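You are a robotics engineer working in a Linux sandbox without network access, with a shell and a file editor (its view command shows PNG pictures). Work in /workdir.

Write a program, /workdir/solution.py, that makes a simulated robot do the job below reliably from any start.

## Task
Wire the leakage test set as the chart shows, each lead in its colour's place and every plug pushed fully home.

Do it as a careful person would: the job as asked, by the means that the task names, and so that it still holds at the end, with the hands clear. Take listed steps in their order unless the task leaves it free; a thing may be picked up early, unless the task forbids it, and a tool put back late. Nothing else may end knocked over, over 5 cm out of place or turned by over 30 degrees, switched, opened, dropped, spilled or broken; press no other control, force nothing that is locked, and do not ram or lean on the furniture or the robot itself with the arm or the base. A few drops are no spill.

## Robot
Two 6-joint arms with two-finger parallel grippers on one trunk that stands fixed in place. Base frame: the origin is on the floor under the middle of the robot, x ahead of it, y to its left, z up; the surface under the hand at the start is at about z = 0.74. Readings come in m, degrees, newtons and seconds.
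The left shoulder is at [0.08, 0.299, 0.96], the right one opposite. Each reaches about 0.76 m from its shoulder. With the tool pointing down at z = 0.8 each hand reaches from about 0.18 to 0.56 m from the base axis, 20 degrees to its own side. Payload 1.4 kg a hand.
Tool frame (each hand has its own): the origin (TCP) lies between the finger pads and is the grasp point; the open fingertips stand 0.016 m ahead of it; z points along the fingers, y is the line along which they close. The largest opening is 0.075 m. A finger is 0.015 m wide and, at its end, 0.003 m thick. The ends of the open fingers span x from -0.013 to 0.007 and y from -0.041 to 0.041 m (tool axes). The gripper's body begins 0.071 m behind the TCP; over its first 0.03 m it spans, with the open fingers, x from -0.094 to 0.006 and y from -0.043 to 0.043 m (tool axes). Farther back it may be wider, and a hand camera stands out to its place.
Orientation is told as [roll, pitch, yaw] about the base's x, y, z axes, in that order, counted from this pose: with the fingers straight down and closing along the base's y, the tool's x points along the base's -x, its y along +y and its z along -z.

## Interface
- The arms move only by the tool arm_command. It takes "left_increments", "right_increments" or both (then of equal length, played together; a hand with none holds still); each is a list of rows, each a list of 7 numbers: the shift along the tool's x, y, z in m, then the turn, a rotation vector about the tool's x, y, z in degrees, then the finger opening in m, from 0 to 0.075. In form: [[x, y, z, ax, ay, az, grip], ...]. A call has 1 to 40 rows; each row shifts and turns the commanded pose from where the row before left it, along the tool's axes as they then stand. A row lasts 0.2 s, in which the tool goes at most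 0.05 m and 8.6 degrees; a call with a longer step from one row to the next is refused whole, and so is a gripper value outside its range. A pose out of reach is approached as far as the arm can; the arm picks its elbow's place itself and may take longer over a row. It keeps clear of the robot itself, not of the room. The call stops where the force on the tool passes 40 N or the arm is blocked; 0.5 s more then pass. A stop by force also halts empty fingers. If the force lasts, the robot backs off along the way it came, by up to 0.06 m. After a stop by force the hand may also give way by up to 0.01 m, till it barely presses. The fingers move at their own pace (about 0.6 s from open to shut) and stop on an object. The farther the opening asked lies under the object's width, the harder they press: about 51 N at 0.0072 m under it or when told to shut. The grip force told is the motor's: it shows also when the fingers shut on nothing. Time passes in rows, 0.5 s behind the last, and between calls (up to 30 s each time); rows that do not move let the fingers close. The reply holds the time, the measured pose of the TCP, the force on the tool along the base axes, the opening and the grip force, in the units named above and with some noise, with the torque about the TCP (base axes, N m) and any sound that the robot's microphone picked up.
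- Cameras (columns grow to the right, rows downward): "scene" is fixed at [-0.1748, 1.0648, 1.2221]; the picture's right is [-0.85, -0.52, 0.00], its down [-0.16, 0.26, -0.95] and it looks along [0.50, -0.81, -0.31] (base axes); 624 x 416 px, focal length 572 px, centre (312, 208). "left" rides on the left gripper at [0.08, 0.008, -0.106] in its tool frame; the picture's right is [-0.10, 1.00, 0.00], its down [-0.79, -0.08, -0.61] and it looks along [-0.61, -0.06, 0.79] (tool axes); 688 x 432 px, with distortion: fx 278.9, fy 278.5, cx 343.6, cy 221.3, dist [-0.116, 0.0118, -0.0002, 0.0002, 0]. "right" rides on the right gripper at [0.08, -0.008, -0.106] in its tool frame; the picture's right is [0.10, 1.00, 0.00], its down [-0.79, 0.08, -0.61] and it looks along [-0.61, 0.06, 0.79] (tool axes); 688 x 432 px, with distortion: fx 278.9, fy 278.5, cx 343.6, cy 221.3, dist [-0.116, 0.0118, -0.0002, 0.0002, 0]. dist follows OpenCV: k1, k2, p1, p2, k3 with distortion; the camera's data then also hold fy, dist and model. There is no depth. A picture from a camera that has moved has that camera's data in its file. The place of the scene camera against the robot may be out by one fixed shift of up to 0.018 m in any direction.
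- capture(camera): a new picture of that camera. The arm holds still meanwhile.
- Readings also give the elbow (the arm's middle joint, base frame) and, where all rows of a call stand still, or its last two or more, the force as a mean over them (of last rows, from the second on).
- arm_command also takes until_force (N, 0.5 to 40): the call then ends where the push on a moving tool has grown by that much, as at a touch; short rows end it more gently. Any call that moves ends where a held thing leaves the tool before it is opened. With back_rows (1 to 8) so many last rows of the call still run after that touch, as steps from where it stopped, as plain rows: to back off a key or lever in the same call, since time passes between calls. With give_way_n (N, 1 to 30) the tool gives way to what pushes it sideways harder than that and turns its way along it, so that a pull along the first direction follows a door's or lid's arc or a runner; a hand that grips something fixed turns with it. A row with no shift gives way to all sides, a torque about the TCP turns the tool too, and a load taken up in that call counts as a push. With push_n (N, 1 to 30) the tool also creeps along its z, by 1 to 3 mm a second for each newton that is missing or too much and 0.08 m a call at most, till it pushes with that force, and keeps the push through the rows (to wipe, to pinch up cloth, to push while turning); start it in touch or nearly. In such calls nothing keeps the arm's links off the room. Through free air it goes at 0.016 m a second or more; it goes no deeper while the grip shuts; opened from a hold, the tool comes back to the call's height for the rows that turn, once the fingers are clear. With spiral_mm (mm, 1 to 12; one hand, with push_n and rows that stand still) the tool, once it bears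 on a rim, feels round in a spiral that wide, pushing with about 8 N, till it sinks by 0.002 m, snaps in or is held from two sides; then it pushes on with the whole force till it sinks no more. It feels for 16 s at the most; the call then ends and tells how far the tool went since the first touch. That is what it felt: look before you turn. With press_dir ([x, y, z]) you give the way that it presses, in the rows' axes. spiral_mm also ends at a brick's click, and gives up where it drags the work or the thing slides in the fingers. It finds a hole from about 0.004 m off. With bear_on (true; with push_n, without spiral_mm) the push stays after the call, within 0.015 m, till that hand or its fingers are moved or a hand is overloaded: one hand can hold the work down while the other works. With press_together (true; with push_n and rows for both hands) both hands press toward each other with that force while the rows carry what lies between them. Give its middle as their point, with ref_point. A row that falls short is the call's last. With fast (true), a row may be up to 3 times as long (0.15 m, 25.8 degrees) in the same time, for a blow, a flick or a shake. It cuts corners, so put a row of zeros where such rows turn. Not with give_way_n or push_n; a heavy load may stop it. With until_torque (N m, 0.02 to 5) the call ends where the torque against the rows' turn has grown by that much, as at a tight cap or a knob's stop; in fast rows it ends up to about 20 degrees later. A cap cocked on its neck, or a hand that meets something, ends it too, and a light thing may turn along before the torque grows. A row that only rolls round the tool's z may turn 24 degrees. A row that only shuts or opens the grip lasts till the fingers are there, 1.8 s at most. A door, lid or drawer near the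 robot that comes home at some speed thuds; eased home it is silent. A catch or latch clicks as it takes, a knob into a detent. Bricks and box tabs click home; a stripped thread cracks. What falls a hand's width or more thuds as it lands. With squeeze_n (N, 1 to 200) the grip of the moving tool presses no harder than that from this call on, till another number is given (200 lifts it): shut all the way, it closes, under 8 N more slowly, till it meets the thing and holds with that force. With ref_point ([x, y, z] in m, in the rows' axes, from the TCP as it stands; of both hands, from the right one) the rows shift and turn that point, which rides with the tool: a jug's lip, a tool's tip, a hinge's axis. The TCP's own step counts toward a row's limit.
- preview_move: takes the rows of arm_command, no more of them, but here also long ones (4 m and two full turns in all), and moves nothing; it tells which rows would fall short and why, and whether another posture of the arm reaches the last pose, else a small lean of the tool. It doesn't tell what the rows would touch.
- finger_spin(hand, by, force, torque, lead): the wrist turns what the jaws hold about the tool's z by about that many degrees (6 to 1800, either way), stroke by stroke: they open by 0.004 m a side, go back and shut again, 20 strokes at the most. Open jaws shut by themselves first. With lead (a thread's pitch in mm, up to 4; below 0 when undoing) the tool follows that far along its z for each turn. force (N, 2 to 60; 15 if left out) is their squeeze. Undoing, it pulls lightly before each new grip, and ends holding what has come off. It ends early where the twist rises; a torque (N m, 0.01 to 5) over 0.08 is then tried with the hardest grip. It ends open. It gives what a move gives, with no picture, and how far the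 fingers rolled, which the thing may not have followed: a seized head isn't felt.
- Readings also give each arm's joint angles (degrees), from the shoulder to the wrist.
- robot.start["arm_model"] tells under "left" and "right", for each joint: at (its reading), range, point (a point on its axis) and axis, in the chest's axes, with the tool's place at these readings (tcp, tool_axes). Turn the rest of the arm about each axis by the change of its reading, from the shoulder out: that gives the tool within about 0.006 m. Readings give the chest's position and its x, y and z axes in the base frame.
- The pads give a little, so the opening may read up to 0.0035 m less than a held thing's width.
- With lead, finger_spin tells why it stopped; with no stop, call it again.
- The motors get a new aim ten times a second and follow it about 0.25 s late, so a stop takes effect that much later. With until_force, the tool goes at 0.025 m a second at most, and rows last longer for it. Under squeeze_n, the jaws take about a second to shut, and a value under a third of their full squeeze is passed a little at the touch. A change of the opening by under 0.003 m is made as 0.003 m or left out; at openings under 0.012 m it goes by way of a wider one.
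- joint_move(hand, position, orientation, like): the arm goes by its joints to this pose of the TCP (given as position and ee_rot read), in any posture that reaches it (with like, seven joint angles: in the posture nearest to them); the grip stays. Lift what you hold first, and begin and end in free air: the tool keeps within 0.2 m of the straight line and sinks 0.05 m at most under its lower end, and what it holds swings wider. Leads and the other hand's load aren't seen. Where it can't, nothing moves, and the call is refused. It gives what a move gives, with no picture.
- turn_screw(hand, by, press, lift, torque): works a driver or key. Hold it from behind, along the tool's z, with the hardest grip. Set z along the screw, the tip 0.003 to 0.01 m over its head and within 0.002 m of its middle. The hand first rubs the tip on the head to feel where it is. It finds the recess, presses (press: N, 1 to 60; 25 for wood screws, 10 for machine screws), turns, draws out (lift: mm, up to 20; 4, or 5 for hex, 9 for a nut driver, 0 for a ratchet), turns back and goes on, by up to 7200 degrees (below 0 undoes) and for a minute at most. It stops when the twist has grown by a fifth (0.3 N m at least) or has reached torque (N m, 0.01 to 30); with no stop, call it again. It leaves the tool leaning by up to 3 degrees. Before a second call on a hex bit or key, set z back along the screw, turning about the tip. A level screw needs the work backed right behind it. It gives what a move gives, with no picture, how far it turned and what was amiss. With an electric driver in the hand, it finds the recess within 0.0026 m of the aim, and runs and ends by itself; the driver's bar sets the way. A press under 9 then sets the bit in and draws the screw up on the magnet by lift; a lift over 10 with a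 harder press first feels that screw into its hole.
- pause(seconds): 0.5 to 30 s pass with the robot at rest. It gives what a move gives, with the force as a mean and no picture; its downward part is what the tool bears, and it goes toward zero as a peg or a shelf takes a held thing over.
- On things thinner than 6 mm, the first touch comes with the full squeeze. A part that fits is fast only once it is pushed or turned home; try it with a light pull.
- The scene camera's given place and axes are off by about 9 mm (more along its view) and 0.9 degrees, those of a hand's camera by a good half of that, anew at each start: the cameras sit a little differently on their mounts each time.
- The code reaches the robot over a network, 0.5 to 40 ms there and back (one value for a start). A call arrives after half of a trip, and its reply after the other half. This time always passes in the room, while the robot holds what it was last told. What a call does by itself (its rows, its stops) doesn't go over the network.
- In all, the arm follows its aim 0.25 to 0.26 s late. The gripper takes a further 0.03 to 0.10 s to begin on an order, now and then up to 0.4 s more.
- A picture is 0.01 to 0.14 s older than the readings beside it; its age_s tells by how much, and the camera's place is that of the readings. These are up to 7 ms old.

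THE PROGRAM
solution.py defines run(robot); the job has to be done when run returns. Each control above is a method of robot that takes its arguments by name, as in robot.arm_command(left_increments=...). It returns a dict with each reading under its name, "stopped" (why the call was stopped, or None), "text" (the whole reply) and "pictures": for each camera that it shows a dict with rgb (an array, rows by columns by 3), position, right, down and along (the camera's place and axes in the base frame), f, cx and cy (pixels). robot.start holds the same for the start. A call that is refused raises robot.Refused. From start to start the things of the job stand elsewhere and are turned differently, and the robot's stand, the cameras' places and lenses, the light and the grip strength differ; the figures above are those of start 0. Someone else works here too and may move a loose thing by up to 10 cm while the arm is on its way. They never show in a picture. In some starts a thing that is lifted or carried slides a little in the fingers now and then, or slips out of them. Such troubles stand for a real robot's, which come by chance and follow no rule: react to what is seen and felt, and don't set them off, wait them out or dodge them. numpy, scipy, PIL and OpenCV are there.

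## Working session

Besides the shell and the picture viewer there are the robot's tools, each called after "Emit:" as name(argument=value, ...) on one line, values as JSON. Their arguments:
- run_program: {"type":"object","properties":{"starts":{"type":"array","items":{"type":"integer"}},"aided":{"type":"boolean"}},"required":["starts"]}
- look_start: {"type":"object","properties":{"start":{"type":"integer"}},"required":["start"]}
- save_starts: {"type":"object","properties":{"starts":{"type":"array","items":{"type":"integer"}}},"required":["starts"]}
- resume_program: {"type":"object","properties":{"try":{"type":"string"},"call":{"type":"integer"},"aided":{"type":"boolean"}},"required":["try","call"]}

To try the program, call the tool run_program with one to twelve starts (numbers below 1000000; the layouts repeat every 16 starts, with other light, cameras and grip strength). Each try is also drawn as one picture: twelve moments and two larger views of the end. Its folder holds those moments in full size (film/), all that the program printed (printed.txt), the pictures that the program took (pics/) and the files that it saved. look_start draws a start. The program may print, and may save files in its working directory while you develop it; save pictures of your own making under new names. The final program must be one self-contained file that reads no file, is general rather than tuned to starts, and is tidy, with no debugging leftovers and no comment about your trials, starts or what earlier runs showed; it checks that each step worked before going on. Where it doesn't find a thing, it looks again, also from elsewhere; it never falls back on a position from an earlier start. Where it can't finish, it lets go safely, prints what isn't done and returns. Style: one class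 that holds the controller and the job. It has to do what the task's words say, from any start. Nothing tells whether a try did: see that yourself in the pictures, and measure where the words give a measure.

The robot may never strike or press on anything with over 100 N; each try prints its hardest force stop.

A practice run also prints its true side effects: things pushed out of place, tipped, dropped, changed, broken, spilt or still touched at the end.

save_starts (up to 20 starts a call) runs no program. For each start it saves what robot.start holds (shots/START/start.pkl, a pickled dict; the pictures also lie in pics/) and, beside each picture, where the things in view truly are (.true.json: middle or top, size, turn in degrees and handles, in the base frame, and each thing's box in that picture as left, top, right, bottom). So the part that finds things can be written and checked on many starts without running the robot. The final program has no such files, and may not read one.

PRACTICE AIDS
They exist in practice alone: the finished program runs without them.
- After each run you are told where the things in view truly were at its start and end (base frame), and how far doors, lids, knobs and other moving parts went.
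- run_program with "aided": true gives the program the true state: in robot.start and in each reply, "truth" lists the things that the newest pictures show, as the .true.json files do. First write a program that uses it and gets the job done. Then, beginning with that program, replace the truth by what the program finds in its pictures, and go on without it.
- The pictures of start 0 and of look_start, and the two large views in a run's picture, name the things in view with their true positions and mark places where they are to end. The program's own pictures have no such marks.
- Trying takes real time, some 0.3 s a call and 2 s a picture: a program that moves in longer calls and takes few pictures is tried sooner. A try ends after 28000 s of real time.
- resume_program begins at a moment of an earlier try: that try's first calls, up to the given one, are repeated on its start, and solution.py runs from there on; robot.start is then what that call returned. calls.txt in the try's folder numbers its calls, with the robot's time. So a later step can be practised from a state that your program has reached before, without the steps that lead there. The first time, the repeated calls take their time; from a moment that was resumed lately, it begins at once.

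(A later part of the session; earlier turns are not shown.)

```bash
cd /workdir; cat src/0_head.py src/1_arm.py src/2_see.py
```

```text
"""Wire the leakage test set as its chart shows.

All work is planned in the bench frame: its origin lies on the bench top under the middle of the
instruments' fronts, x points into the instruments, y to the left along them and z up.  Each hand's
camera finds this frame from the sockets and panels, which also calibrates the arm's readings.
A plug's frame lies in the middle of its body, with x along the pin.  A hand's frame lies between
the lowest corners of its fingertips, with the tool's axes.  Poses are 4 x 4 matrices.
"""
import itertools
from types import SimpleNamespace

import cv2
import numpy as np
from scipy.spatial.transform import Rotation

HANDS = ("left", "right")
SIDE = {"left": 1, "right": -1}
JOINTS = [0, 1, 3, 4, 5, 6]
FINGERS_DOWN = np.diag([-1.0, 1.0, -1.0])

# The test set (m): sockets from left to right, panels as (middle, half width).
SOCKET_Y = np.array([205.5, 165.5, 105.5, 65.5, 10.5, -29.5, -69.5, -125.5, -165.5, -205.5]) / 1000
SOCKET_Z, SOCKET_RADIUS = 0.040, 0.00785
PANELS = np.array([[185.5, 47.0], [85.5, 41.6], [-29.5, 62.2], [-165.5, 62.1]]) / 1000
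PANEL_TOP = 0.072

# A plug (m): half its body, the rounding of its edges, its dim rim in pictures, its pin and its strain relief.
BODY, ROUNDING, RIM = np.array([0.016, 0.007, 0.007]), 0.002, 0.0003
PIN_TIP, PIN_RADIUS = 0.033, 0.002
PIN_LENGTH = PIN_TIP - BODY[0]
RELIEF_END, RELIEF_RADII = -0.028, (0.0045, 0.0024)

# The leads' hues, as log(R/G) and log(B/G) less those of the bench top.
HUES = {"blue": (-0.35, 0.57), "green": (-0.70, -0.62), "red": (1.20, -0.18), "yellow": (0.30, -1.15),
        "black": (0.17, -0.08)}

# The order in which the leads come to lie least over plugs that are still to be taken.
ORDER = ("red", "green", "yellow", "blue", "black")

# The chart's inks, as shares of its white.
INKS = {"black": (0.25, 0.25, 0.25), "red": (0.75, 0.25, 0.25), "green": (0.25, 0.62, 0.35),
        "blue": (0.25, 0.40, 0.80), "yellow": (0.95, 0.78, 0.28)}

# How far a plug may be from where it is expected (m, radians): lying on the bench, and in the fingers.
LYING = (0.01, 0.01, 0.0006, 0.03, 0.03, 0.3)
PROPPED = (0.01, 0.005, 0.005, 0.4, 0.15, 0.3)
SQUARED = (0.006, 0.001, 0.0002, 0.02, 0.02, 0.02)
HELD = (0.0004, 0.0007, 0.003, 0.02, 0.1, 0.02)
SEATED = (0.005, 0.0005, 0.0003, 0.05, 0.015, 0.03)

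# The stiffness of the arms' joints (N m per radian), and the lean of the fingers on a plug (degrees).
STIFFNESS = np.array([250.0, 300.0, 200.0, 14.0, 12.0, 8.0])
TILT = 28
FLEX = 0.00025  # m per N that the readings run ahead of a pushing hand

# The pushes on a plug, in turn: force (N), pitch and yaw (degrees).  A lead that pulls by SNAG (N) is caught.
PUSHES = [(force, 0, 0) for force in (0, 4, 7, 10, 12, 14, 16, 18)] + [
    (force, size * pitch, size * yaw) for force, size in ((18, 2), (19, 4), (21, 2))
    for pitch, yaw in ((-1, 0), (1, 0), (0, 1), (0, -1))] + [(21, 0, 0)]
SNAG = 16
SLACK = 0.28  # m that a lead's plugs can be apart without a pull
HOME = 0.0015  # m that a plug may seem to stand out

# The fingertips in the tool frame, and the corners of a finger from its tip (y outward).
FINGERTIPS = np.array([0.007, 0.0, 0.016])
FINGER = np.array([[0, 0, 0], [0, 2, 0], [-12, 0, 0], [-12, 2, 0], [0, 24, -56], [0, 26, -72], [0, 2, -72],
                   [-75, 2, -68], [-75, 26, -68]]) / 1000
GRIPPER = np.array(list(itertools.product((-0.1, 0.003), (-0.048, 0.048), (-0.1, -0.068))))
OPEN = 0.075


def pose(position=(0, 0, 0), turn=(0, 0, 0)):
    """The pose with this position and this rotation vector (radians)."""
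    result = np.eye(4)
    result[:3, :3] = cv2.Rodrigues(np.array(turn, float))[0]
    result[:3, 3] = position
    return result


def twist(transform):
    """Position and rotation vector of a pose, as six numbers."""
    return np.r_[transform[:3, 3], Rotation.from_matrix(transform[:3, :3]).as_rotvec()]


def inverse(transform):
    return np.linalg.inv(transform)


def apply(transform, points):
    return np.asarray(points) @ transform[:3, :3].T + transform[:3, 3]


def unit(vectors):
    return vectors / np.linalg.norm(vectors, axis=-1, keepdims=True)


def heading(transform):
    """The direction of a pose's x axis on the bench (radians)."""
    return np.arctan2(transform[1, 0], transform[0, 0])


def facing(hand):
    """The direction on the bench in which a hand faces (radians)."""
    return np.arctan2(-hand[0, 1], hand[1, 1])


def hand_pose(position, yaw, tilt):
    """A hand whose fingers lean forward by tilt and which faces along yaw (degrees)."""
    result = pose(position, (0, 0, np.radians(yaw))) @ pose(turn=(0, -np.radians(tilt), 0))
    result[:3, :3] = result[:3, :3] @ FINGERS_DOWN
    return result


def lying(x, y, yaw=0.0):
    """The pose of a plug that lies flat on the bench (yaw in radians)."""
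    return pose((x, y, BODY[2]), (0, 0, yaw))


def lattice(*axes):
    """All points whose coordinates are taken from these lists."""
    return np.array(list(itertools.product(*axes)), float)


def sample(image, pixels):
    """The image's values at an array of (column, row) places."""
    flat = pixels.reshape(-1, 2).astype(np.float32)
    padded = np.r_[flat, np.zeros((1024 - len(flat) % 1024, 2), np.float32)].reshape(-1, 1024, 2)
    values = cv2.remap(image, padded, None, cv2.INTER_LINEAR, borderMode=cv2.BORDER_REPLICATE)
    return values.reshape(padded.size // 2, -1)[:len(flat)].reshape(pixels.shape[:-1] + image.shape[2:])


def ramp(values, low, high):
    return np.clip((values - low) / (high - low), 0, 1)


class LeakageSetWiring:
    """Controller and job: finds the test set, reads the chart and plugs the five leads in."""

    class Stuck(Exception):
        """A step did not work; the text tells which."""

    def __init__(self, robot):
        self.robot = robot
        self.reading = robot.start
        self.arm = robot.start["arm_model"]
        self.chest = np.array(robot.start["chest position"])
        self.grip = {hand: robot.start[hand + "_finger_gap"] for hand in HANDS}
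        self.mount = {hand: inverse(self.tool_reading(hand)) @ self.camera_reading(robot.start["pictures"][hand])
                      for hand in HANDS}
        self.fingertips = {hand: inverse(self.mount[hand]) @ pose(FINGERTIPS) for hand in HANDS}
        self.errors, self.error_spread = self.expected_errors()
        self.sightings = []
        self.bench_colour = {}
        self.chart = None
        self.plugged = {}
        self.loose = {colour: [] for colour in HUES}
        self.working = HANDS[0]

    # ---------------------------------------------------------------- the arms and their errors

    def tool_reading(self, hand):
        result = pose(self.reading[hand + "_position"])
        angles = self.reading[hand + "_ee_rot"]
        result[:3, :3] = Rotation.from_euler("xyz", angles, degrees=True).as_matrix() @ FINGERS_DOWN
        return result

    def joint_reading(self, hand):
        return np.array(self.reading[hand + "_joint angles"])[JOINTS]

    @staticmethod
    def camera_reading(picture):
        result = pose(picture["position"])
        result[:3, :3] = Rotation.from_matrix(np.c_[picture["right"], picture["down"], picture["along"]]).as_matrix()
        return result

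    @staticmethod
    def expected_errors():
        """Mean and spread of the unknowns: the bench's place (x, y, z, yaw), then for each arm six
        joint offsets, three compliances (per N m of gravity) and the shift and turn of its camera."""
        mean = np.r_[np.zeros(6), np.radians([0.03, 0.06, 0.45]), np.zeros(6)]
        spread = np.r_[np.radians([0.5, 0.5, 0.6, 2.5, 2.5, 2.5, 0.05, 0.08, 0.25]), [0.005] * 3, [0.01] * 3]
        return np.r_[0.5, 0.0, 0.74, 0.0, mean, mean], np.r_[0.3, 0.3, 0.01, 0.05, spread, spread]

    @staticmethod
    def turn_about(axis, point, angle):
        result = pose(turn=axis * angle)
        result[:3, 3] = point - result[:3, :3] @ point
        return result

    def posture(self, hand, joints):
        """Axes, gravity torques and tool pose of an arm at these joint angles, in the base frame."""
        model, moved, axes, points = self.arm[hand], pose(self.chest), [], []
        for index, angle in zip(JOINTS, joints):
            axes.append(moved[:3, :3] @ unit(np.array(model["axis"][index])))
            points.append(apply(moved, model["point"][index]))
            moved = self.turn_about(axes[-1], points[-1], np.radians(angle - model["at"][index])) @ moved
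        tool = pose(model["tcp"])
        tool[:3, :3] = Rotation.from_matrix(np.array(model["tool_axes"]).T).as_matrix()
        tool, axes, points = moved @ tool, np.array(axes), np.array(points)
        masses = np.array([points[2], points[3], 0.6 * points[5] + 0.4 * tool[:3, 3]])
        weights = 9.81 * np.array([[0, 0, 0], [1.5, 1, 1], [0, 1, 1], [0, 0, 1], [0, 0, 1], [0, 0, 1]])
        levers = weights @ masses - weights.sum(1)[:, None] * points
        torques = (np.cross(levers, [0, 0, -1]) * axes).sum(1)
        return SimpleNamespace(joints=joints, axes=axes, points=points, torques=torques, tool=tool)

    def corrections(self, hand, posture, errors=None):
        """The poses (before, after) that turn a camera's reading into its true pose on the bench."""
        errors = self.errors if errors is None else errors
        own = errors[4:19] if hand == "left" else errors[19:]
        angles = own[:6] + np.r_[0, own[6:9], own[8], 0] * posture.torques
        before = inverse(pose(errors[:3], (0, 0, errors[3])))
        for axis, point, angle in zip(posture.axes, posture.points, angles):
            before = before @ self.turn_about(axis, point, angle)
        return before, pose(own[9:12], own[12:])

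    def where(self, hand):
        """The hand's true pose on the bench."""
        before, after = self.corrections(hand, self.posture(hand, self.joint_reading(hand)))
        return before @ self.tool_reading(hand) @ self.mount[hand] @ after @ self.fingertips[hand]

    def aim_for(self, hand, target):
        """The tool reading that puts the hand at a pose, and the degrees that the joints have to spare."""
        limits = np.array(self.arm[hand]["range"])[JOINTS]
        posture = self.posture(hand, np.array([0.0, 25.0, 100.0, 40.0, 90.0, 0.0]))
        for _ in range(25):
            before, after = self.corrections(hand, posture)
            aim = inverse(before) @ target @ inverse(self.mount[hand] @ after @ self.fingertips[hand])
            miss = np.r_[aim[:3, 3] - posture.tool[:3, 3], twist(aim @ inverse(posture.tool))[3:]]
            if np.abs(miss).max() < 2e-4:
                return aim, min((posture.joints - limits[:, 0]).min(), (limits[:, 1] - posture.joints).min())
            jacobian = np.c_[np.cross(posture.axes, posture.tool[:3, 3] - posture.points), posture.axes].T
            step = np.degrees(np.linalg.solve(jacobian.T @ jacobian + 1e-5 * np.eye(6), jacobian.T @ miss))
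            posture = self.posture(hand, posture.joints + step * min(1, 25 / np.abs(step).max()))
        return aim, -90.0

    def calibrate(self):
        """Fit the bench's place and the arms' errors to all sightings of the instruments."""
        mean, spread = self.expected_errors()
        nudges = np.diag(spread * 1e-3)

        def misses(errors, sighting):
            before, after = self.corrections(sighting.hand, sighting.posture, errors)
            return sighting.weight @ twist(before @ sighting.read @ after @ sighting.inverse)

        for _ in range(4):
            normal, gradient = np.diag(spread ** -2), (self.errors - mean) / spread ** 2
            for sighting in self.sightings:
                miss = misses(self.errors, sighting)
                jacobian = np.zeros((6, len(mean)))
                for i in np.r_[0:4, 4:19] if sighting.hand == "left" else np.r_[0:4, 19:34]:
                    jacobian[:, i] = (misses(self.errors + nudges[i], sighting) - miss) / nudges[i, i]
                trust = 1 / max(1, np.linalg.norm(miss) / 3)
                normal += trust * jacobian.T @ jacobian
                gradient += trust * jacobian.T @ miss
            self.errors = self.errors - np.linalg.solve(normal, gradient)

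    # ---------------------------------------------------------------- pictures and outlines

    def snap(self, hand):
        """A picture of this hand's camera, with the camera's pose as the readings give it."""
        lens = self.robot.capture(camera=hand)["pictures"][hand]
        view = SimpleNamespace(hand=hand, lens=lens, read=self.camera_reading(lens),
                               rgb=cv2.GaussianBlur(np.asarray(lens["rgb"], np.float32), (0, 0), 0.6),
                               posture=self.posture(hand, self.joint_reading(hand)),
                               gap=self.reading[hand + "_finger_gap"], maps={})
        self.predict(view)
        return view

    def look(self, hand):
        """A picture whose camera pose is trued on the instruments, as far as they show."""
        view = self.snap(hand)
        self.fit_panels(view, np.r_[[0.0015] * 3, [0.005] * 3], (4, 3, 2))
        return view

    def predict(self, view):
        before, after = self.corrections(view.hand, view.posture)
        view.pose = before @ view.read @ after

    def hand_in(self, view):
        return view.pose @ self.fingertips[view.hand]

    @staticmethod
    def project(lens, points):
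        """Pixels of points in the camera's frame; those outside the lens's field land far off."""
        depth = np.maximum(points[..., 2], 1e-3)
        x, y = points[..., 0] / depth, points[..., 1] / depth
        k1, k2, p1, p2, k3 = lens["dist"]
        r2 = x * x + y * y
        inner = np.minimum(r2, 4.0)
        gain = 1 + inner * (k1 + inner * (k2 + inner * k3))
        u = lens["f"] * (x * gain + 2 * p1 * x * y + p2 * (r2 + 2 * x * x)) + lens["cx"]
        v = lens["fy"] * (y * gain + p1 * (r2 + 2 * y * y) + 2 * p2 * x * y) + lens["cy"]
        return np.clip(np.stack([u, v], -1), -5000, 5000)

    @staticmethod
    def rays(lens, pixels):
        """Unit directions of pixels in the camera's frame."""
        matrix = np.array([[lens["f"], 0, lens["cx"]], [0, lens["fy"], lens["cy"]], [0, 0, 1]])
        flat = cv2.undistortPointsIter(np.array(pixels, float).reshape(-1, 1, 2), matrix, np.array(lens["dist"], float),
                                       None, None, (cv2.TERM_CRITERIA_COUNT, 30, 0)).reshape(-1, 2)
        return unit(np.c_[flat, np.ones(len(flat))])

    def pixels(self, view, points):
        return self.project(view.lens, apply(inverse(view.pose), points))

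    def cover(self, view, mask, points):
        """Mark in the mask what the hull of these points (camera frame) hides."""
        hull = cv2.convexHull(np.round(self.project(view.lens, points) * 8).astype(np.int32))
        cv2.fillConvexPoly(mask, hull, 1, shift=3)

    def clear_mask(self, view):
        """1 where neither the gripper nor a plugged plug hides the bench or the instruments."""
        if "clear" not in view.maps:
            mask = np.zeros(view.rgb.shape[:2], np.float32)
            for side in (-1, 1):
                corners = (FINGER + [0, view.gap / 2, 0]) * [1, side, 1]
                self.cover(view, mask, apply(self.fingertips[view.hand], corners))
            self.cover(view, mask, apply(self.fingertips[view.hand], GRIPPER))
            plug = lattice((-1, 1), (-1, 1), (-1, 1)) * BODY
            for socket in self.plugged:
                self.cover(view, mask, apply(inverse(view.pose) @ self.seat(socket), plug))
            mask[[0, -1]] = mask[:, [0, -1]] = 1
            view.maps["clear"] = 1 - cv2.dilate(mask, np.ones((5, 5)))
        return view.maps["clear"]

    @staticmethod
    def find_edges(image, pixels, normals, reach):
        """Distance along each normal to the nearby place where the image falls off, and that fall."""
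        steps = np.arange(-reach - 1, reach + 1.01, 0.5)
        beside = np.array([-1.0, 0.0, 1.0])[:, None, None] * (normals[:, ::-1] * [1, -1])
        places = pixels[:, None] + steps[:, None] * normals[:, None] + beside[:, :, None]
        profile = sample(image, places).mean(0).reshape(len(pixels), len(steps), -1)
        change, steps = profile[:, :-2] - profile[:, 2:], steps[1:-1]
        fall = np.sqrt((change ** 2).mean(2)) * np.where(change.sum(2) > 0, 1, 0.3)
        peaks = (fall[:, 1:-1] >= fall[:, :-2]) & (fall[:, 1:-1] > fall[:, 2:])
        best = (peaks * fall[:, 1:-1] * np.exp(-0.5 * (steps[1:-1] / reach) ** 2)).argmax(1) + 1
        index = np.arange(len(pixels))
        before, top, after = (fall[index, best + k] for k in (-1, 0, 1))
        fraction = np.clip((before - after) / np.minimum(before - 2 * top + after, -1e-6), -1, 1)
        return steps[best] + 0.25 * fraction, top * peaks[index, best - 1]

    def outline_in(self, lens, points, normals, tangents):
        """Pixels and outward picture normals of outline points (camera frame)."""
        pixels = self.project(lens, points)
        along = self.project(lens, points + 1e-4 * tangents) - pixels
        outward = self.project(lens, points + 1e-4 * normals) - pixels
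        across = unit(along[:, ::-1] * [1, -1] + 1e-9)
        return pixels, across * np.where((across * outward).sum(1) < 0, -1, 1)[:, None]

    def align(self, edges, placed, prior, spread, tolerance):
        """Move a thing's pose until its points lie on their edges, which are given for each picture as (lens,
        the pose's parent frame in the camera's, points, pixels, normals).  Returns the pose, the pixel misses
        and the information that the edges give."""
        def misses(step):
            moved = placed @ pose(step[:3], step[3:])
            return np.concatenate([((self.project(lens, apply(frame @ moved, points)) - targets) * normals).sum(1)
                                   for lens, frame, points, targets, normals in edges])

        miss, step = misses(np.zeros(6)), np.zeros(6)
        jacobian = np.array([(misses(nudge) - miss) / 1e-5 for nudge in 1e-5 * np.eye(6)]).T
        strayed = twist(inverse(prior) @ placed)
        for scale in np.r_[np.linspace(4 * tolerance, tolerance, 8), [tolerance] * 8]:
            weighted = jacobian.T / (1 + ((miss + jacobian @ step) / scale) ** 2)
            information = weighted @ jacobian
            step = -np.linalg.solve(information + spread, weighted @ miss + spread @ strayed)
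        return placed @ pose(step[:3], step[3:]), miss + jacobian @ step, information

    # ---------------------------------------------------------------- the instruments

    @staticmethod
    def seat(socket):
        """The pose of a plug that is fully home."""
        return pose((-BODY[0], SOCKET_Y[socket], SOCKET_Z))

    def panel_outline(self):
        """Points on the rims of the free sockets and the panels, with normals that leave the grey."""
        angles = np.arange(16) * np.pi / 8
        ring = np.c_[0 * angles, np.cos(angles), np.sin(angles)]
        parts = [([0, y, SOCKET_Z] + SOCKET_RADIUS * ring, -ring)
                 for socket, y in enumerate(SOCKET_Y) if socket not in self.plugged]
        for middle, half in PANELS:
            top = np.linspace([0, middle - 0.9 * half, PANEL_TOP], [0, middle + 0.9 * half, PANEL_TOP], 20)
            parts.append((top, np.tile([0.0, 0.0, 1.0], (20, 1))))
            for side in (-1.0, 1.0):
                edge = np.linspace([0, middle + side * half, 0.009], [0, middle + side * half, PANEL_TOP - 0.005], 14)
                parts.append((edge, np.tile([0.0, side, 0.0], (14, 1))))
        return np.vstack([part[0] for part in parts]), np.vstack([part[1] for part in parts])

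    def fit_panels(self, view, spread, reaches):
        """True the view's pose on the panels' edges; returns how many fit and their information."""
        points, normals = self.panel_outline()
        placed = prior = inverse(view.pose)
        lever = np.eye(6)
        lever[:3, 3:] = np.cross(np.eye(3), view.pose[:3, 3]).T
        stiffness = lever.T @ np.diag(spread ** -2) @ lever
        for reach in reaches:
            turn = placed[:3, :3].T
            pixels, across = self.outline_in(view.lens, apply(placed, points), normals @ turn,
                                             np.cross([1, 0, 0], normals) @ turn)
            offsets, falls = self.find_edges(view.rgb, pixels, across, reach)
            found = (sample(self.clear_mask(view), pixels) > 0.99) & (falls > 0.04 * sample(view.rgb, pixels).mean(1) + 0.5)
            if found.sum() < 40:
                return 0, None
            targets = pixels + offsets[:, None] * across
            edges = [(view.lens, pose(), points[found], targets[found], across[found])]
            placed, miss, information = self.align(edges, placed, prior, stiffness, reach / 5)
        view.pose = inverse(placed)
        return (np.abs(miss) < 0.5).sum(), information

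    def sighting(self, view, information):
        """What a view tells about the arm's errors, allowing for the play of the joints."""
        lever = np.eye(6)
        lever[:3, 3:] = -np.cross(np.eye(3), view.pose[:3, 3]).T
        play = lever @ np.diag(np.r_[[0.0007] * 3, [0.0025] * 3] ** 2) @ lever.T
        covariance = np.linalg.inv(information + np.eye(6)) + play
        return SimpleNamespace(hand=view.hand, posture=view.posture, read=view.read, inverse=inverse(view.pose),
                               weight=np.linalg.inv(np.linalg.cholesky(covariance)))

    @staticmethod
    def dark_discs(view):
        """Pixels and contrast of dark discs on a lighter ground."""
        grey = np.log(view.rgb.mean(2) + 8)
        best = np.zeros_like(grey)
        for radius, flatness in itertools.product((4, 5, 6.3, 8, 10, 12.5), (0.7, 1.0)):
            smooth = cv2.GaussianBlur(grey, (0, 0), 0.2 * radius)
            contrast = []
            for angle in np.arange(8) * np.pi / 4:
                dx, dy = radius * np.cos(angle), radius * flatness * np.sin(angle)
                outer, inner = (cv2.warpAffine(smooth, np.float32([[1, 0, k * dx], [0, 1, k * dy]]), grey.shape[::-1],
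                                               borderMode=cv2.BORDER_REPLICATE) for k in (1.4, 0.6))
                contrast.append(outer - inner)
            best = np.maximum(best, (np.min(contrast, 0) + np.mean(contrast, 0) - np.std(contrast, 0)) / 2)
        rows, columns = np.nonzero((best == cv2.dilate(best, np.ones((9, 9)))) & (best > 0.15))
        order = np.argsort(-best[rows, columns])[:40]
        return np.c_[columns, rows][order].astype(float), best[rows, columns][order]

    def find_sockets(self, view):
        """Match the row of sockets with no idea of its place; returns a sighting or None."""
        pixels, contrast = self.dark_discs(view)
        rays = self.rays(view.lens, pixels) @ view.read[:3, :3].T if len(pixels) else []
        worth, lines = np.minimum(2 * contrast, 1), set()
        for first, second in itertools.combinations(rays, 2):
            normal = unit(np.cross(first, second))
            if abs(normal[1]) < 0.5:
                lines.add(tuple(np.nonzero(np.abs(rays @ normal) * view.lens["f"] < 2)[0]))
        triples = SOCKET_Y[np.array(list(itertools.combinations(range(10), 3)))]
        share = (triples[:, 0] - triples[:, 1]) / (triples[:, 0] - triples[:, 2])
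        best_score, best = 0, None
        for line in sorted(lines, key=lambda members: -worth[list(members)].sum())[:4]:
            line = np.array(sorted(line, key=lambda index: -rays[index, 1]))
            for left, middle, right in itertools.combinations(rays[line], 3):
                parts = np.linalg.lstsq(np.c_[left, right], middle, rcond=None)[0]
                first = np.outer(parts[0] / (1 - share), left)
                span = first - np.outer(parts[1] / share, right)
                first *= ((triples[:, 0] - triples[:, 2]) / np.linalg.norm(span, axis=1))[:, None]
                span = unit(span)
                rows = first[:, None] + (SOCKET_Y - triples[:, :1])[..., None] * span[:, None]
                height = rows[:, :, 2].mean(1) + view.read[2, 3] - self.errors[2] - SOCKET_Z
                for row in rows[(span[:, 1] > 0.9) & (np.abs(span[:, 2]) < 0.17) & (np.abs(height) < 0.07)]:
                    miss = np.linalg.norm(np.cross(row[:, None], rays[line]), axis=2) / 0.003
                    score = (np.clip(1 - miss.min(1) ** 2, 0, 1) * worth[line[miss.argmin(1)]]).sum()
                    if score > best_score:
                        best_score, best = score, (row, miss.min(1) < 1, line[miss.argmin(1)])
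        if best is None or best[1].sum() < 8:
            return None
        row, matched, discs = best
        along = unit(row[0] - row[-1])
        ahead = unit(np.cross(along, [0, 0, 1]))
        bench = pose()
        bench[:3, :3] = np.c_[ahead, along, np.cross(ahead, along)]
        bench[:3, 3] = view.read[:3, 3] + row.mean(0) - bench[:3, :3] @ [0, SOCKET_Y.mean(), SOCKET_Z]
        points = np.repeat(np.c_[np.zeros(10), SOCKET_Y, np.full(10, SOCKET_Z)][matched], 2, 0)
        placed = inverse(view.read) @ bench
        edges = [(view.lens, pose(), points, np.repeat(pixels[discs[matched]], 2, 0), np.tile(np.eye(2), (matched.sum(), 1)))]
        placed, _, information = self.align(edges, placed, placed, 100 * np.eye(6), 1.0)
        view.pose = inverse(placed)
        return self.sighting(view, information)

    def refit_views(self, views):
        """Calibrate on the panels' edges in these views; returns the views in which they fit."""
        for leans in (np.radians([-3, -1.5, 0, 1.5, 3]), [0.0]):
            sightings, good = [], []
            for view in views:
                self.predict(view)
                start, fits = view.pose, []
                for lean in leans:
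                    view.pose = self.turn_about(np.array([0, 1, 0]), np.array([0, 0, SOCKET_Z]), lean) @ start
                    fits.append(self.fit_panels(view, np.r_[[0.01] * 3, [0.03] * 3], (5, 3, 2, 2)) + (view.pose,))
                count, information, view.pose = max(fits, key=lambda fit: fit[0])
                if count > 110:
                    sightings.append(self.sighting(view, information))
                    good.append(view)
            if len(good) < 3:
                return []
            self.sightings = [old for old in self.sightings if old.hand != views[0].hand] + sightings
            self.calibrate()
        return good

    def find_fingertips(self, views):
        """Place the fingertips in the camera's frame, from pictures with the fingers open."""
        hand, lens = views[0].hand, views[0].lens
        grey = np.sort([view.rgb.mean(2) / np.median(view.rgb) for view in views], 0)[-2:].mean(0)
        nominal = inverse(self.mount[hand]) @ pose(FINGERTIPS)
        tips = []
        for side in (-1, 1):
            corner = self.project(lens, apply(nominal, [0, side * views[0].gap / 2, 0]))
            grid = corner + np.stack(np.meshgrid(*[np.arange(-34, 34, 0.25)] * 2), -1)
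            patch = sample(grey.astype(np.float32), grid)
            dark = patch < (np.percentile(patch, 4) + np.percentile(patch, 70)) / 2
            labels = cv2.connectedComponents(dark.astype(np.uint8))[1]
            finger = grid[labels == np.bincount(labels[-1], dark[-1]).argmax()]
            end = finger[finger[:, 1] < finger[:, 1].min() + 1.6]
            tips.append([end[:, 0].mean(), finger[:, 1].min()])
        rays = self.rays(lens, tips)
        across = nominal[:3, 1]
        depths = np.linalg.lstsq(np.c_[-rays[0], rays[1]], across * (views[0].gap + 0.0022), rcond=None)[0]
        found = nominal.copy()
        found[:3, 3] = depths @ rays / 2
        if np.linalg.norm(found[:3, 3] - nominal[:3, 3]) > 0.02:
            return False
        self.fingertips[hand] = found
        return True
```

```bash
cd /workdir; cat src/3_plug.py src/4_move.py
```

```text
    # ---------------------------------------------------------------- the plugs

    def note_bench_colour(self, views):
        grid = np.array(list(itertools.product(np.arange(-0.2, -0.02, 0.01), np.arange(-0.2, 0.2, 0.01), [0])))
        colours = []
        for view in views:
            pixels = self.pixels(view, grid)
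            colours.append(sample(view.rgb, pixels)[sample(self.clear_mask(view), pixels) > 0.99])
        self.bench_colour[views[0].hand] = np.median(np.vstack(colours), 0)

    def likeness(self, view, colour):
        """How much each pixel looks like the lead of this colour (0 to 1)."""
        if colour not in view.maps:
            bench = self.bench_colour[view.hand]
            logs = np.log((view.rgb + 5 * bench / bench.mean()) / bench)
            hue = np.stack([logs[..., 0] - logs[..., 1], logs[..., 2] - logs[..., 1]], -1)
            own = np.array(HUES[colour])
            share = hue @ own / (own @ own)
            if colour == "black":
                size = int(0.04 * view.lens["f"] / (view.pose[2, 3] + 0.05))
                lit = cv2.blur(cv2.morphologyEx(logs.min(2), cv2.MORPH_CLOSE, np.ones((size, size))), (size // 2,) * 2)
                grey = np.clip(cv2.GaussianBlur(share, (0, 0), 0.8), -0.3, 1)
                ground = cv2.blur(cv2.morphologyEx(grey, cv2.MORPH_OPEN, np.ones((size, size))), (3, 3))
                dark = ramp(np.minimum(lit - logs.max(2), 0.45) + 0.35 * grey, 0.3, 0.55)
                result = np.maximum(dark, ramp(grey - np.maximum(ground, 0), 0.45, 0.7)) * self.open_to(view, colour)
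            else:
                aside = np.abs(hue @ [own[1], -own[0]]) / np.linalg.norm(own)
                result = ramp(share, 0.25, 0.55) * ramp(aside - 0.4 * share * np.linalg.norm(own), 0.15, 0.0)
            view.maps[colour] = result.astype(np.float32)
        return view.maps[colour]

    def open_to(self, view, colour):
        """1 where no other brightly coloured lead may hide this one."""
        if (colour, "open") not in view.maps:
            others = np.max([self.likeness(view, other) for other in HUES if other not in (colour, "black")], 0)
            view.maps[colour, "open"] = 1 - cv2.dilate(cv2.GaussianBlur(others, (0, 0), 0.6), np.ones((3, 3)))
        return view.maps[colour, "open"]

    def contrast(self, view, colour):
        """A picture that is bright on this colour's plugs and, but for black, blind to shadows."""
        if (colour, "contrast") not in view.maps:
            bench = unit(self.bench_colour[view.hand])
            own = bench * np.exp([HUES[colour][0], 0, HUES[colour][1]])
            weights = -np.ones(3) / 3 if colour == "black" else unit(own - bench * (own @ bench))
            view.maps[colour, "contrast"] = (view.rgb @ weights).astype(np.float32)
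        return view.maps[colour, "contrast"]

    @staticmethod
    def plug_outline(eye):
        """Points and normals of a plug's outline seen from eye, and their part: 0 body, 1 relief, 2 pin."""
        core, parts = BODY - ROUNDING - RIM, []
        for axis, first, second in itertools.product(range(3), (-1, 1), (-1, 1)):
            i, j = (axis + 1) % 3, (axis + 2) % 3
            if (first * eye[i] > core[i]) != (second * eye[j] > core[j]):
                edge = np.zeros((12 if axis == 0 else 7, 3))
                edge[:, i], edge[:, j] = first * core[i], second * core[j]
                edge[:, axis] = np.linspace(-0.9, 0.9, len(edge)) * core[axis]
                normal = unit(np.cross(np.eye(3)[axis], eye - edge[0]))
                normal *= np.sign(normal[i] * first + normal[j] * second)
                parts.append((edge + ROUNDING * normal, normal, 0))
        side = unit(np.cross([1, 0, 0], eye))
        for angle in np.radians(np.arange(15, 360, 15)):
            normal = np.cos(angle) * side + np.sin(angle) * unit(np.cross(eye, side))
            if abs(np.sin(2 * angle)) > 0.1:
                parts.append(([core * np.sign(normal) + ROUNDING * normal], normal, 0))
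        share = np.linspace(0.15, 0.85, 6)[:, None]
        for normal in (side, -side):
            radii = RELIEF_RADII[0] + share * (RELIEF_RADII[1] - RELIEF_RADII[0])
            parts.append(((-BODY[0] + share * (RELIEF_END + BODY[0])) * [1, 0, 0] + radii * normal, normal, 1))
            parts.append(((BODY[0] + share * (PIN_TIP - BODY[0])) * [1, 0, 0] + PIN_RADIUS * normal, normal, 2))
        points = np.vstack([part[0] for part in parts])
        normals = np.vstack([np.tile(part[1], (len(part[0]), 1)) for part in parts])
        kinds = np.concatenate([np.full(len(part[0]), part[2]) for part in parts])
        sight = eye - points + 1e-9
        ends = np.sort([(sign * (BODY + 0.0005) - points) / sight for sign in (-1, 1)], 0)
        behind_body = (kinds > 0) & (ends[0].max(1) < ends[1].min(1)) & (ends[1].min(1) > 0)
        crossed = (kinds == 0) & (np.abs(points @ side) < RELIEF_RADII[0] + 0.0004) & (points[:, 0] < 1e-4 - core[0])
        shown = ~behind_body & ~crossed
        return points[shown], normals[shown], kinds[shown]

    def plug_edges(self, view, colour, plug, reach, in_hand):
        """The edges that a picture shows near a plug's outline, and how many of them should show."""
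        frame = inverse(view.pose)
        points, normals, kinds = self.plug_outline(inverse(frame @ plug)[:3, 3])
        seen, outward = apply(frame @ plug, points), normals @ (frame @ plug)[:3, :3].T
        pixels, across = self.outline_in(view.lens, seen, outward, unit(np.cross(seen, outward)))
        offsets, falls = self.find_edges(self.contrast(view, colour), pixels, across, reach)
        targets = pixels + offsets[:, None] * across
        shown = (sample(self.open_to(view, colour), pixels) > 0.7) & (kinds < 2)
        shown &= in_hand or sample(self.clear_mask(view), pixels) > 0.7
        found = shown & (falls > 1.0) & (sample(self.likeness(view, colour), targets - 2 * across) > 0.25)
        return (view.lens, frame, points[found], targets[found], across[found]), max(shown.sum(), 0.6 * len(points))

    def fit_plug(self, views, colour, guess, spread, reaches=(4, 3, 2, 2), in_hand=False):
        """True a plug's pose on its outline; returns it with the share of the outline that fits."""
        plug = guess
        for reach in reaches:
            edges, counts = zip(*[self.plug_edges(view, colour, plug, reach, in_hand) for view in views])
            if min(len(edge[2]) for edge in edges) < 12:
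                return guess, 0.0
            plug, miss, _ = self.align(edges, plug, guess, np.diag(np.asarray(spread) ** -2), reach / 4)
        return plug, (np.abs(miss) < 1).sum() / sum(counts)

    def resting(self, views, colour, guess, reaches=(4, 3, 2, 2)):
        """How a plug rests, by two pictures: as guessed unless they show it raised, tipped or rolled."""
        starts = [guess @ pose((0, 0, rise), (roll, 0, 0)) for rise, roll in ((0, 0), (0.002, 0.5), (0.002, -0.5))]
        plug, share = max((self.fit_plug(views, colour, start, PROPPED, reaches) for start in starts), key=lambda fit: fit[1])
        propped = plug[2, 3] > BODY[2] + 0.0016 or abs(plug[2, 0]) > 0.06
        return plug if propped and share > 0.5 and plug[2, 3] > BODY[2] else guess

    def plug_match(self, view, colour, plug, shifts=np.zeros((1, 3))):
        """How well a plug's shape fits the colour at each shift of this pose, and how much of it shows."""
        points, normals, kinds = self.plug_outline(apply(inverse(plug), view.pose[:3, 3]))
        inside, outside = (points - 0.0022 * normals)[kinds == 0], (points + 0.0025 * normals)[kinds < 2]
        ends = np.outer([-0.020, -0.024, -0.028, -0.032, 0.037, 0.040, 0.043, 0.046], [1, 0, 0])
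        pixels = self.pixels(view, apply(plug, np.vstack([inside, ends, outside])) + shifts[:, None])
        shown = sample(self.clear_mask(view), pixels) * sample(self.open_to(view, colour), pixels)
        values = shown * sample(self.likeness(view, colour), pixels)
        body, tail, ahead, rim = ((values[:, part].sum(1) + 0.5) / (shown[:, part].sum(1) + 1)
                                  for part in np.split(np.arange(shown.shape[1]), len(inside) + np.array([0, 4, 8])))
        return 0.75 * (body - rim) + 0.25 * (tail - ahead), shown.mean(1)

    def cable_match(self, view, colour, plug):
        """How well a thin line of this colour runs on behind a plug, and how much of that way shows."""
        lengths = np.arange(1, 19) * 0.003
        bends = np.array(list(itertools.product(np.linspace(-0.4, 0.4, 9), np.linspace(-30, 30, 21))))
        angles = heading(plug) + bends[:, :1] + bends[:, 1:] * lengths
        along = np.stack([np.cos(angles), np.sin(angles), 0 * angles], -1)
        paths = apply(plug, [RELIEF_END, 0, 0]) - np.cumsum(0.003 * along, 1)
        paths[..., 2] = 0.003 + 0.004 * np.exp(-lengths / 0.02)
        pixels = self.pixels(view, paths + np.array([0, -0.007, 0.007])[:, None, None, None] * np.cross([0, 0, 1], along))
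        shown = sample(self.clear_mask(view) * self.open_to(view, colour), pixels[0])
        middle, left, right = sample(self.likeness(view, colour), pixels)
        ridge = (shown * (middle - np.maximum(left, right))).sum(1) / np.maximum(shown.sum(1), 8)
        return ridge.max(), shown[ridge.argmax()].mean()

    def plug_guesses(self, view, colour):
        """Poses at which plugs of one colour may lie, from one picture."""
        grid = np.stack(np.meshgrid(np.arange(-0.42, -0.004, 0.0015), np.arange(-0.48, 0.48, 0.0015), [0.008]), -1)[:, :, 0]
        top = sample(self.likeness(view, colour) * self.clear_mask(view), self.pixels(view, grid))
        thick = 0.9 * cv2.GaussianBlur(top, (0, 0), 3) + 0.1 * cv2.GaussianBlur(top, (0, 0), 6)
        peaks = (thick == cv2.dilate(thick, np.ones((11, 11)))) & (thick > 0.42)
        shifts = np.array(list(itertools.product(*[np.arange(-0.009, 0.0091, 0.003)] * 2, [0])))
        yaws, guesses = np.radians(np.arange(0, 360, 12)), []
        for x, y, _ in grid[peaks][np.argsort(-thick[peaks])][:14]:
            scores = np.array([self.plug_match(view, colour, lying(x, y, yaw), shifts)[0] for yaw in yaws])
            for _ in range(3):
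                turn, shift = np.unravel_index(scores.argmax(), scores.shape)
                if scores.max() > 0.35:
                    guess = pose(shifts[shift]) @ lying(x, y, yaws[turn])
                    for start in (guess, guess @ pose((-0.004, 0, 0), (0, 0, np.pi))):
                        guesses.append(self.fit_plug([view], colour, start, LYING)[0])
                alike = np.abs(np.sin(yaws - yaws[turn]))[:, None] < 0.7
                scores[alike & (np.abs((shifts - shifts[shift]) @ lying(0, 0, yaws[turn])[:3, 1]) < 0.008)] = 0
        return guesses

    def plug_score(self, views, colour, plug):
        """How surely a plug of this colour lies at this pose with its cable behind it (0 to 1)."""
        parts = []
        for matcher in (self.plug_match, self.cable_match):
            values, shown = np.array([np.ravel(matcher(view, colour, plug)) for view in views]).T
            parts.append(max(0, values @ shown ** 3 / max((shown ** 3).sum(), 0.4)))
        return ramp(parts[0], 0.3, 0.9) * (0.4 + 0.6 * parts[1])

    def find_plugs(self, views, colour):
        """The plugs of one colour that lie on the bench, the surest first."""
        def rated(poses):
            return [SimpleNamespace(colour=colour, pose=plug, score=self.plug_score(views, colour, plug)) for plug in poses]

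        flat = self.distinct(rated(guess for view in views for guess in self.plug_guesses(view, colour)), 0.05)[:6]
        return self.distinct(flat + rated(self.resting(views, colour, plug.pose) for plug in flat))

    @staticmethod
    def distinct(found, least=0.2):
        """The likely ones of these finds, the surest first, each plug once."""
        found = sorted(found, key=lambda plug: -plug.score)
        return [plug for index, plug in enumerate(found) if plug.score > least and all(
            np.linalg.norm(plug.pose[:3, 3] - other.pose[:3, 3]) > 0.012 for other in found[:index])]

    # ---------------------------------------------------------------- the chart

    def chart_colours(self, view):
        """The colours of the chart's ten socket dots from left to right, or None."""
        wall = np.stack(np.meshgrid([0.25], np.arange(0.4, -0.3, -0.001), np.arange(0.4, 0.0, -0.001)), -1)[:, 0]
        picture = sample(view.rgb, self.pixels(view, wall.transpose(1, 0, 2))) + 5
        shade = picture / cv2.GaussianBlur(cv2.morphologyEx(picture, cv2.MORPH_CLOSE, np.ones((21, 21))), (0, 0), 3)
        ink = cv2.morphologyEx(1 - shade.min(2), cv2.MORPH_OPEN, cv2.getStructuringElement(cv2.MORPH_ELLIPSE, (7, 7)))
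        blobs = cv2.GaussianBlur(ink, (0, 0), 2) - cv2.GaussianBlur(ink, (0, 0), 6)
        rows, columns = np.nonzero((blobs == cv2.dilate(blobs, np.ones((11, 11)))) & (blobs > 0.08))
        dots = np.c_[columns, rows][np.argsort(-blobs[rows, columns])[:150]].astype(float)
        shares = ((SOCKET_Y[0] - SOCKET_Y) / (SOCKET_Y[0] - SOCKET_Y[-1]))[:, None]
        readings = []
        for first, last in itertools.permutations(dots, 2):
            span = last - first
            if not 120 < span[0] < 500 or abs(span[1]) > 0.15 * span[0]:
                continue
            misses = np.linalg.norm(((first + shares * span)[:, None] - dots) * [1, 3], axis=2) / span[0]
            if misses.min(1).max() < 0.035:
                tints = sample(cv2.GaussianBlur(shade, (0, 0), 1), dots[misses.argmin(1)])
                names = [min(INKS, key=lambda name: np.linalg.norm(np.log(tint / INKS[name]))) for tint in tints]
                if all(names.count(name) == 2 for name in INKS):
                    readings.append((misses.min(1).sum(), names))
        return min(readings)[1] if readings else None
    # ---------------------------------------------------------------- moving

    def rows_between(self, hand, here, aim, step):
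        """Rows that take the commanded pose straight from one tool pose to another."""
        change = twist(inverse(here) @ aim)
        count = int(max(1, np.ceil(np.linalg.norm(change[:3]) / step), np.ceil(np.linalg.norm(change[3:]) / 0.12)))
        shifts = [pose(turn=-change[3:] * index / count)[:3, :3] @ change[:3] / count for index in range(count)]
        return [np.r_[shift, np.degrees(change[3:] / count), self.grip[hand]].tolist() for shift in shifts]

    def rows_for(self, hand, aims, step):
        starts = [self.tool_reading(hand)] + aims
        return [row for here, aim in zip(starts, aims) for row in self.rows_between(hand, here, aim, step)]

    def play(self, hand, rows, **options):
        """Play rows on one hand; returns why the arm was stopped, or None."""
        for first in range(0, len(rows), 40):
            self.reading = self.robot.arm_command(**{hand + "_increments": rows[first:first + 40]}, **options)
            if self.reading["stopped"]:
                return self.reading["stopped"]
        return None

    def still(self, hand, count=1):
        return [[0.0] * 6 + [self.grip[hand]]] * count

    def move(self, hand, *targets, step=0.03, **options):
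        """Take the hand through these poses; returns why it was stopped, or None."""
        aims = [self.aim_for(hand, target)[0] for target in targets]
        return self.play(hand, self.rows_for(hand, aims, step) + self.still(hand), **options)

    def settle(self, hand, target, tolerance):
        """Work off what the joints' friction leaves of the way to a pose; tolerance goes by the bench's axes."""
        for _ in range(8):
            here = self.where(hand)
            miss = twist(inverse(here) @ target)
            if np.all(np.abs(here[:3, 3] - target[:3, 3]) < tolerance) and np.linalg.norm(miss[3:]) < 0.012:
                break
            if self.move(hand, here @ pose(0.7 * miss[:3], 0.5 * miss[3:])):
                break

    def set_grip(self, hand, opening, **options):
        self.grip[hand] = opening
        self.play(hand, self.still(hand, 2), **options)

    def park(self, hand):
        here = self.tool_reading(hand)
        way = [pose((0, 0, max(0, 0.9 - here[2, 3]))) @ here, hand_pose((0.28, 0.42 * SIDE[hand], 0.99), 0, 0)]
        self.play(hand, self.rows_for(hand, way, 0.04))

    def on_bench(self, target):
        """A pose in the base frame as a pose on the bench."""
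        return inverse(pose(self.errors[:3], (0, 0, self.errors[3]))) @ target

    def survey(self, hand):
        """Look at the instruments from all over the working space and calibrate this hand."""
        side, views = SIDE[hand], []
        self.set_grip(hand, OPEN)
        for x, y, z, yaw, tilt in ((0.30, 0.05, 0.98, 0, 32), (0.28, 0.15, 1.0, 0, 30), (0.28, -0.05, 1.0, 0, 30),
                                   (0.34, 0.1, 0.94, 0, 38), (0.26, 0.0, 0.92, 0, 30)):
            self.play(hand, self.rows_for(hand, [hand_pose((x, side * y, z), yaw, tilt)], 0.04) + self.still(hand))
            views.append(self.snap(hand))
            sighting = self.find_sockets(views[-1])
            if sighting:
                break
        else:
            raise self.Stuck("the %s hand's camera does not find the sockets" % hand)
        self.sightings.append(sighting)
        self.calibrate()
        for x, y, z, yaw, tilt in ((-0.12, 0.00, 0.17, 0, 30), (-0.10, -0.08, 0.10, 15, 30), (-0.17, -0.03, 0.13, 0, 0),
                                   (-0.17, 0.08, 0.09, 30, 12), (-0.09, 0.16, 0.10, -20, 30), (-0.19, 0.12, 0.08, -35, 10),
                                   (-0.08, 0.06, 0.08, 0, 25), (-0.20, 0.03, 0.10, 0, 30)):
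            target = hand_pose((x, side * y, z), side * yaw, tilt)
            if self.aim_for(hand, target)[1] > 3:
                self.move(hand, target, step=0.04)
                views.append(self.snap(hand))
                sighting = self.find_sockets(views[-1])
                if sighting:
                    self.sightings.append(sighting)
                    self.calibrate()
        if not self.find_fingertips(views):
            raise self.Stuck("the %s hand's fingertips do not show" % hand)
        views = self.refit_views(views)
        if not views:
            raise self.Stuck("the %s hand's camera does not make out the panels" % hand)
        self.note_bench_colour(views)
        return views
```

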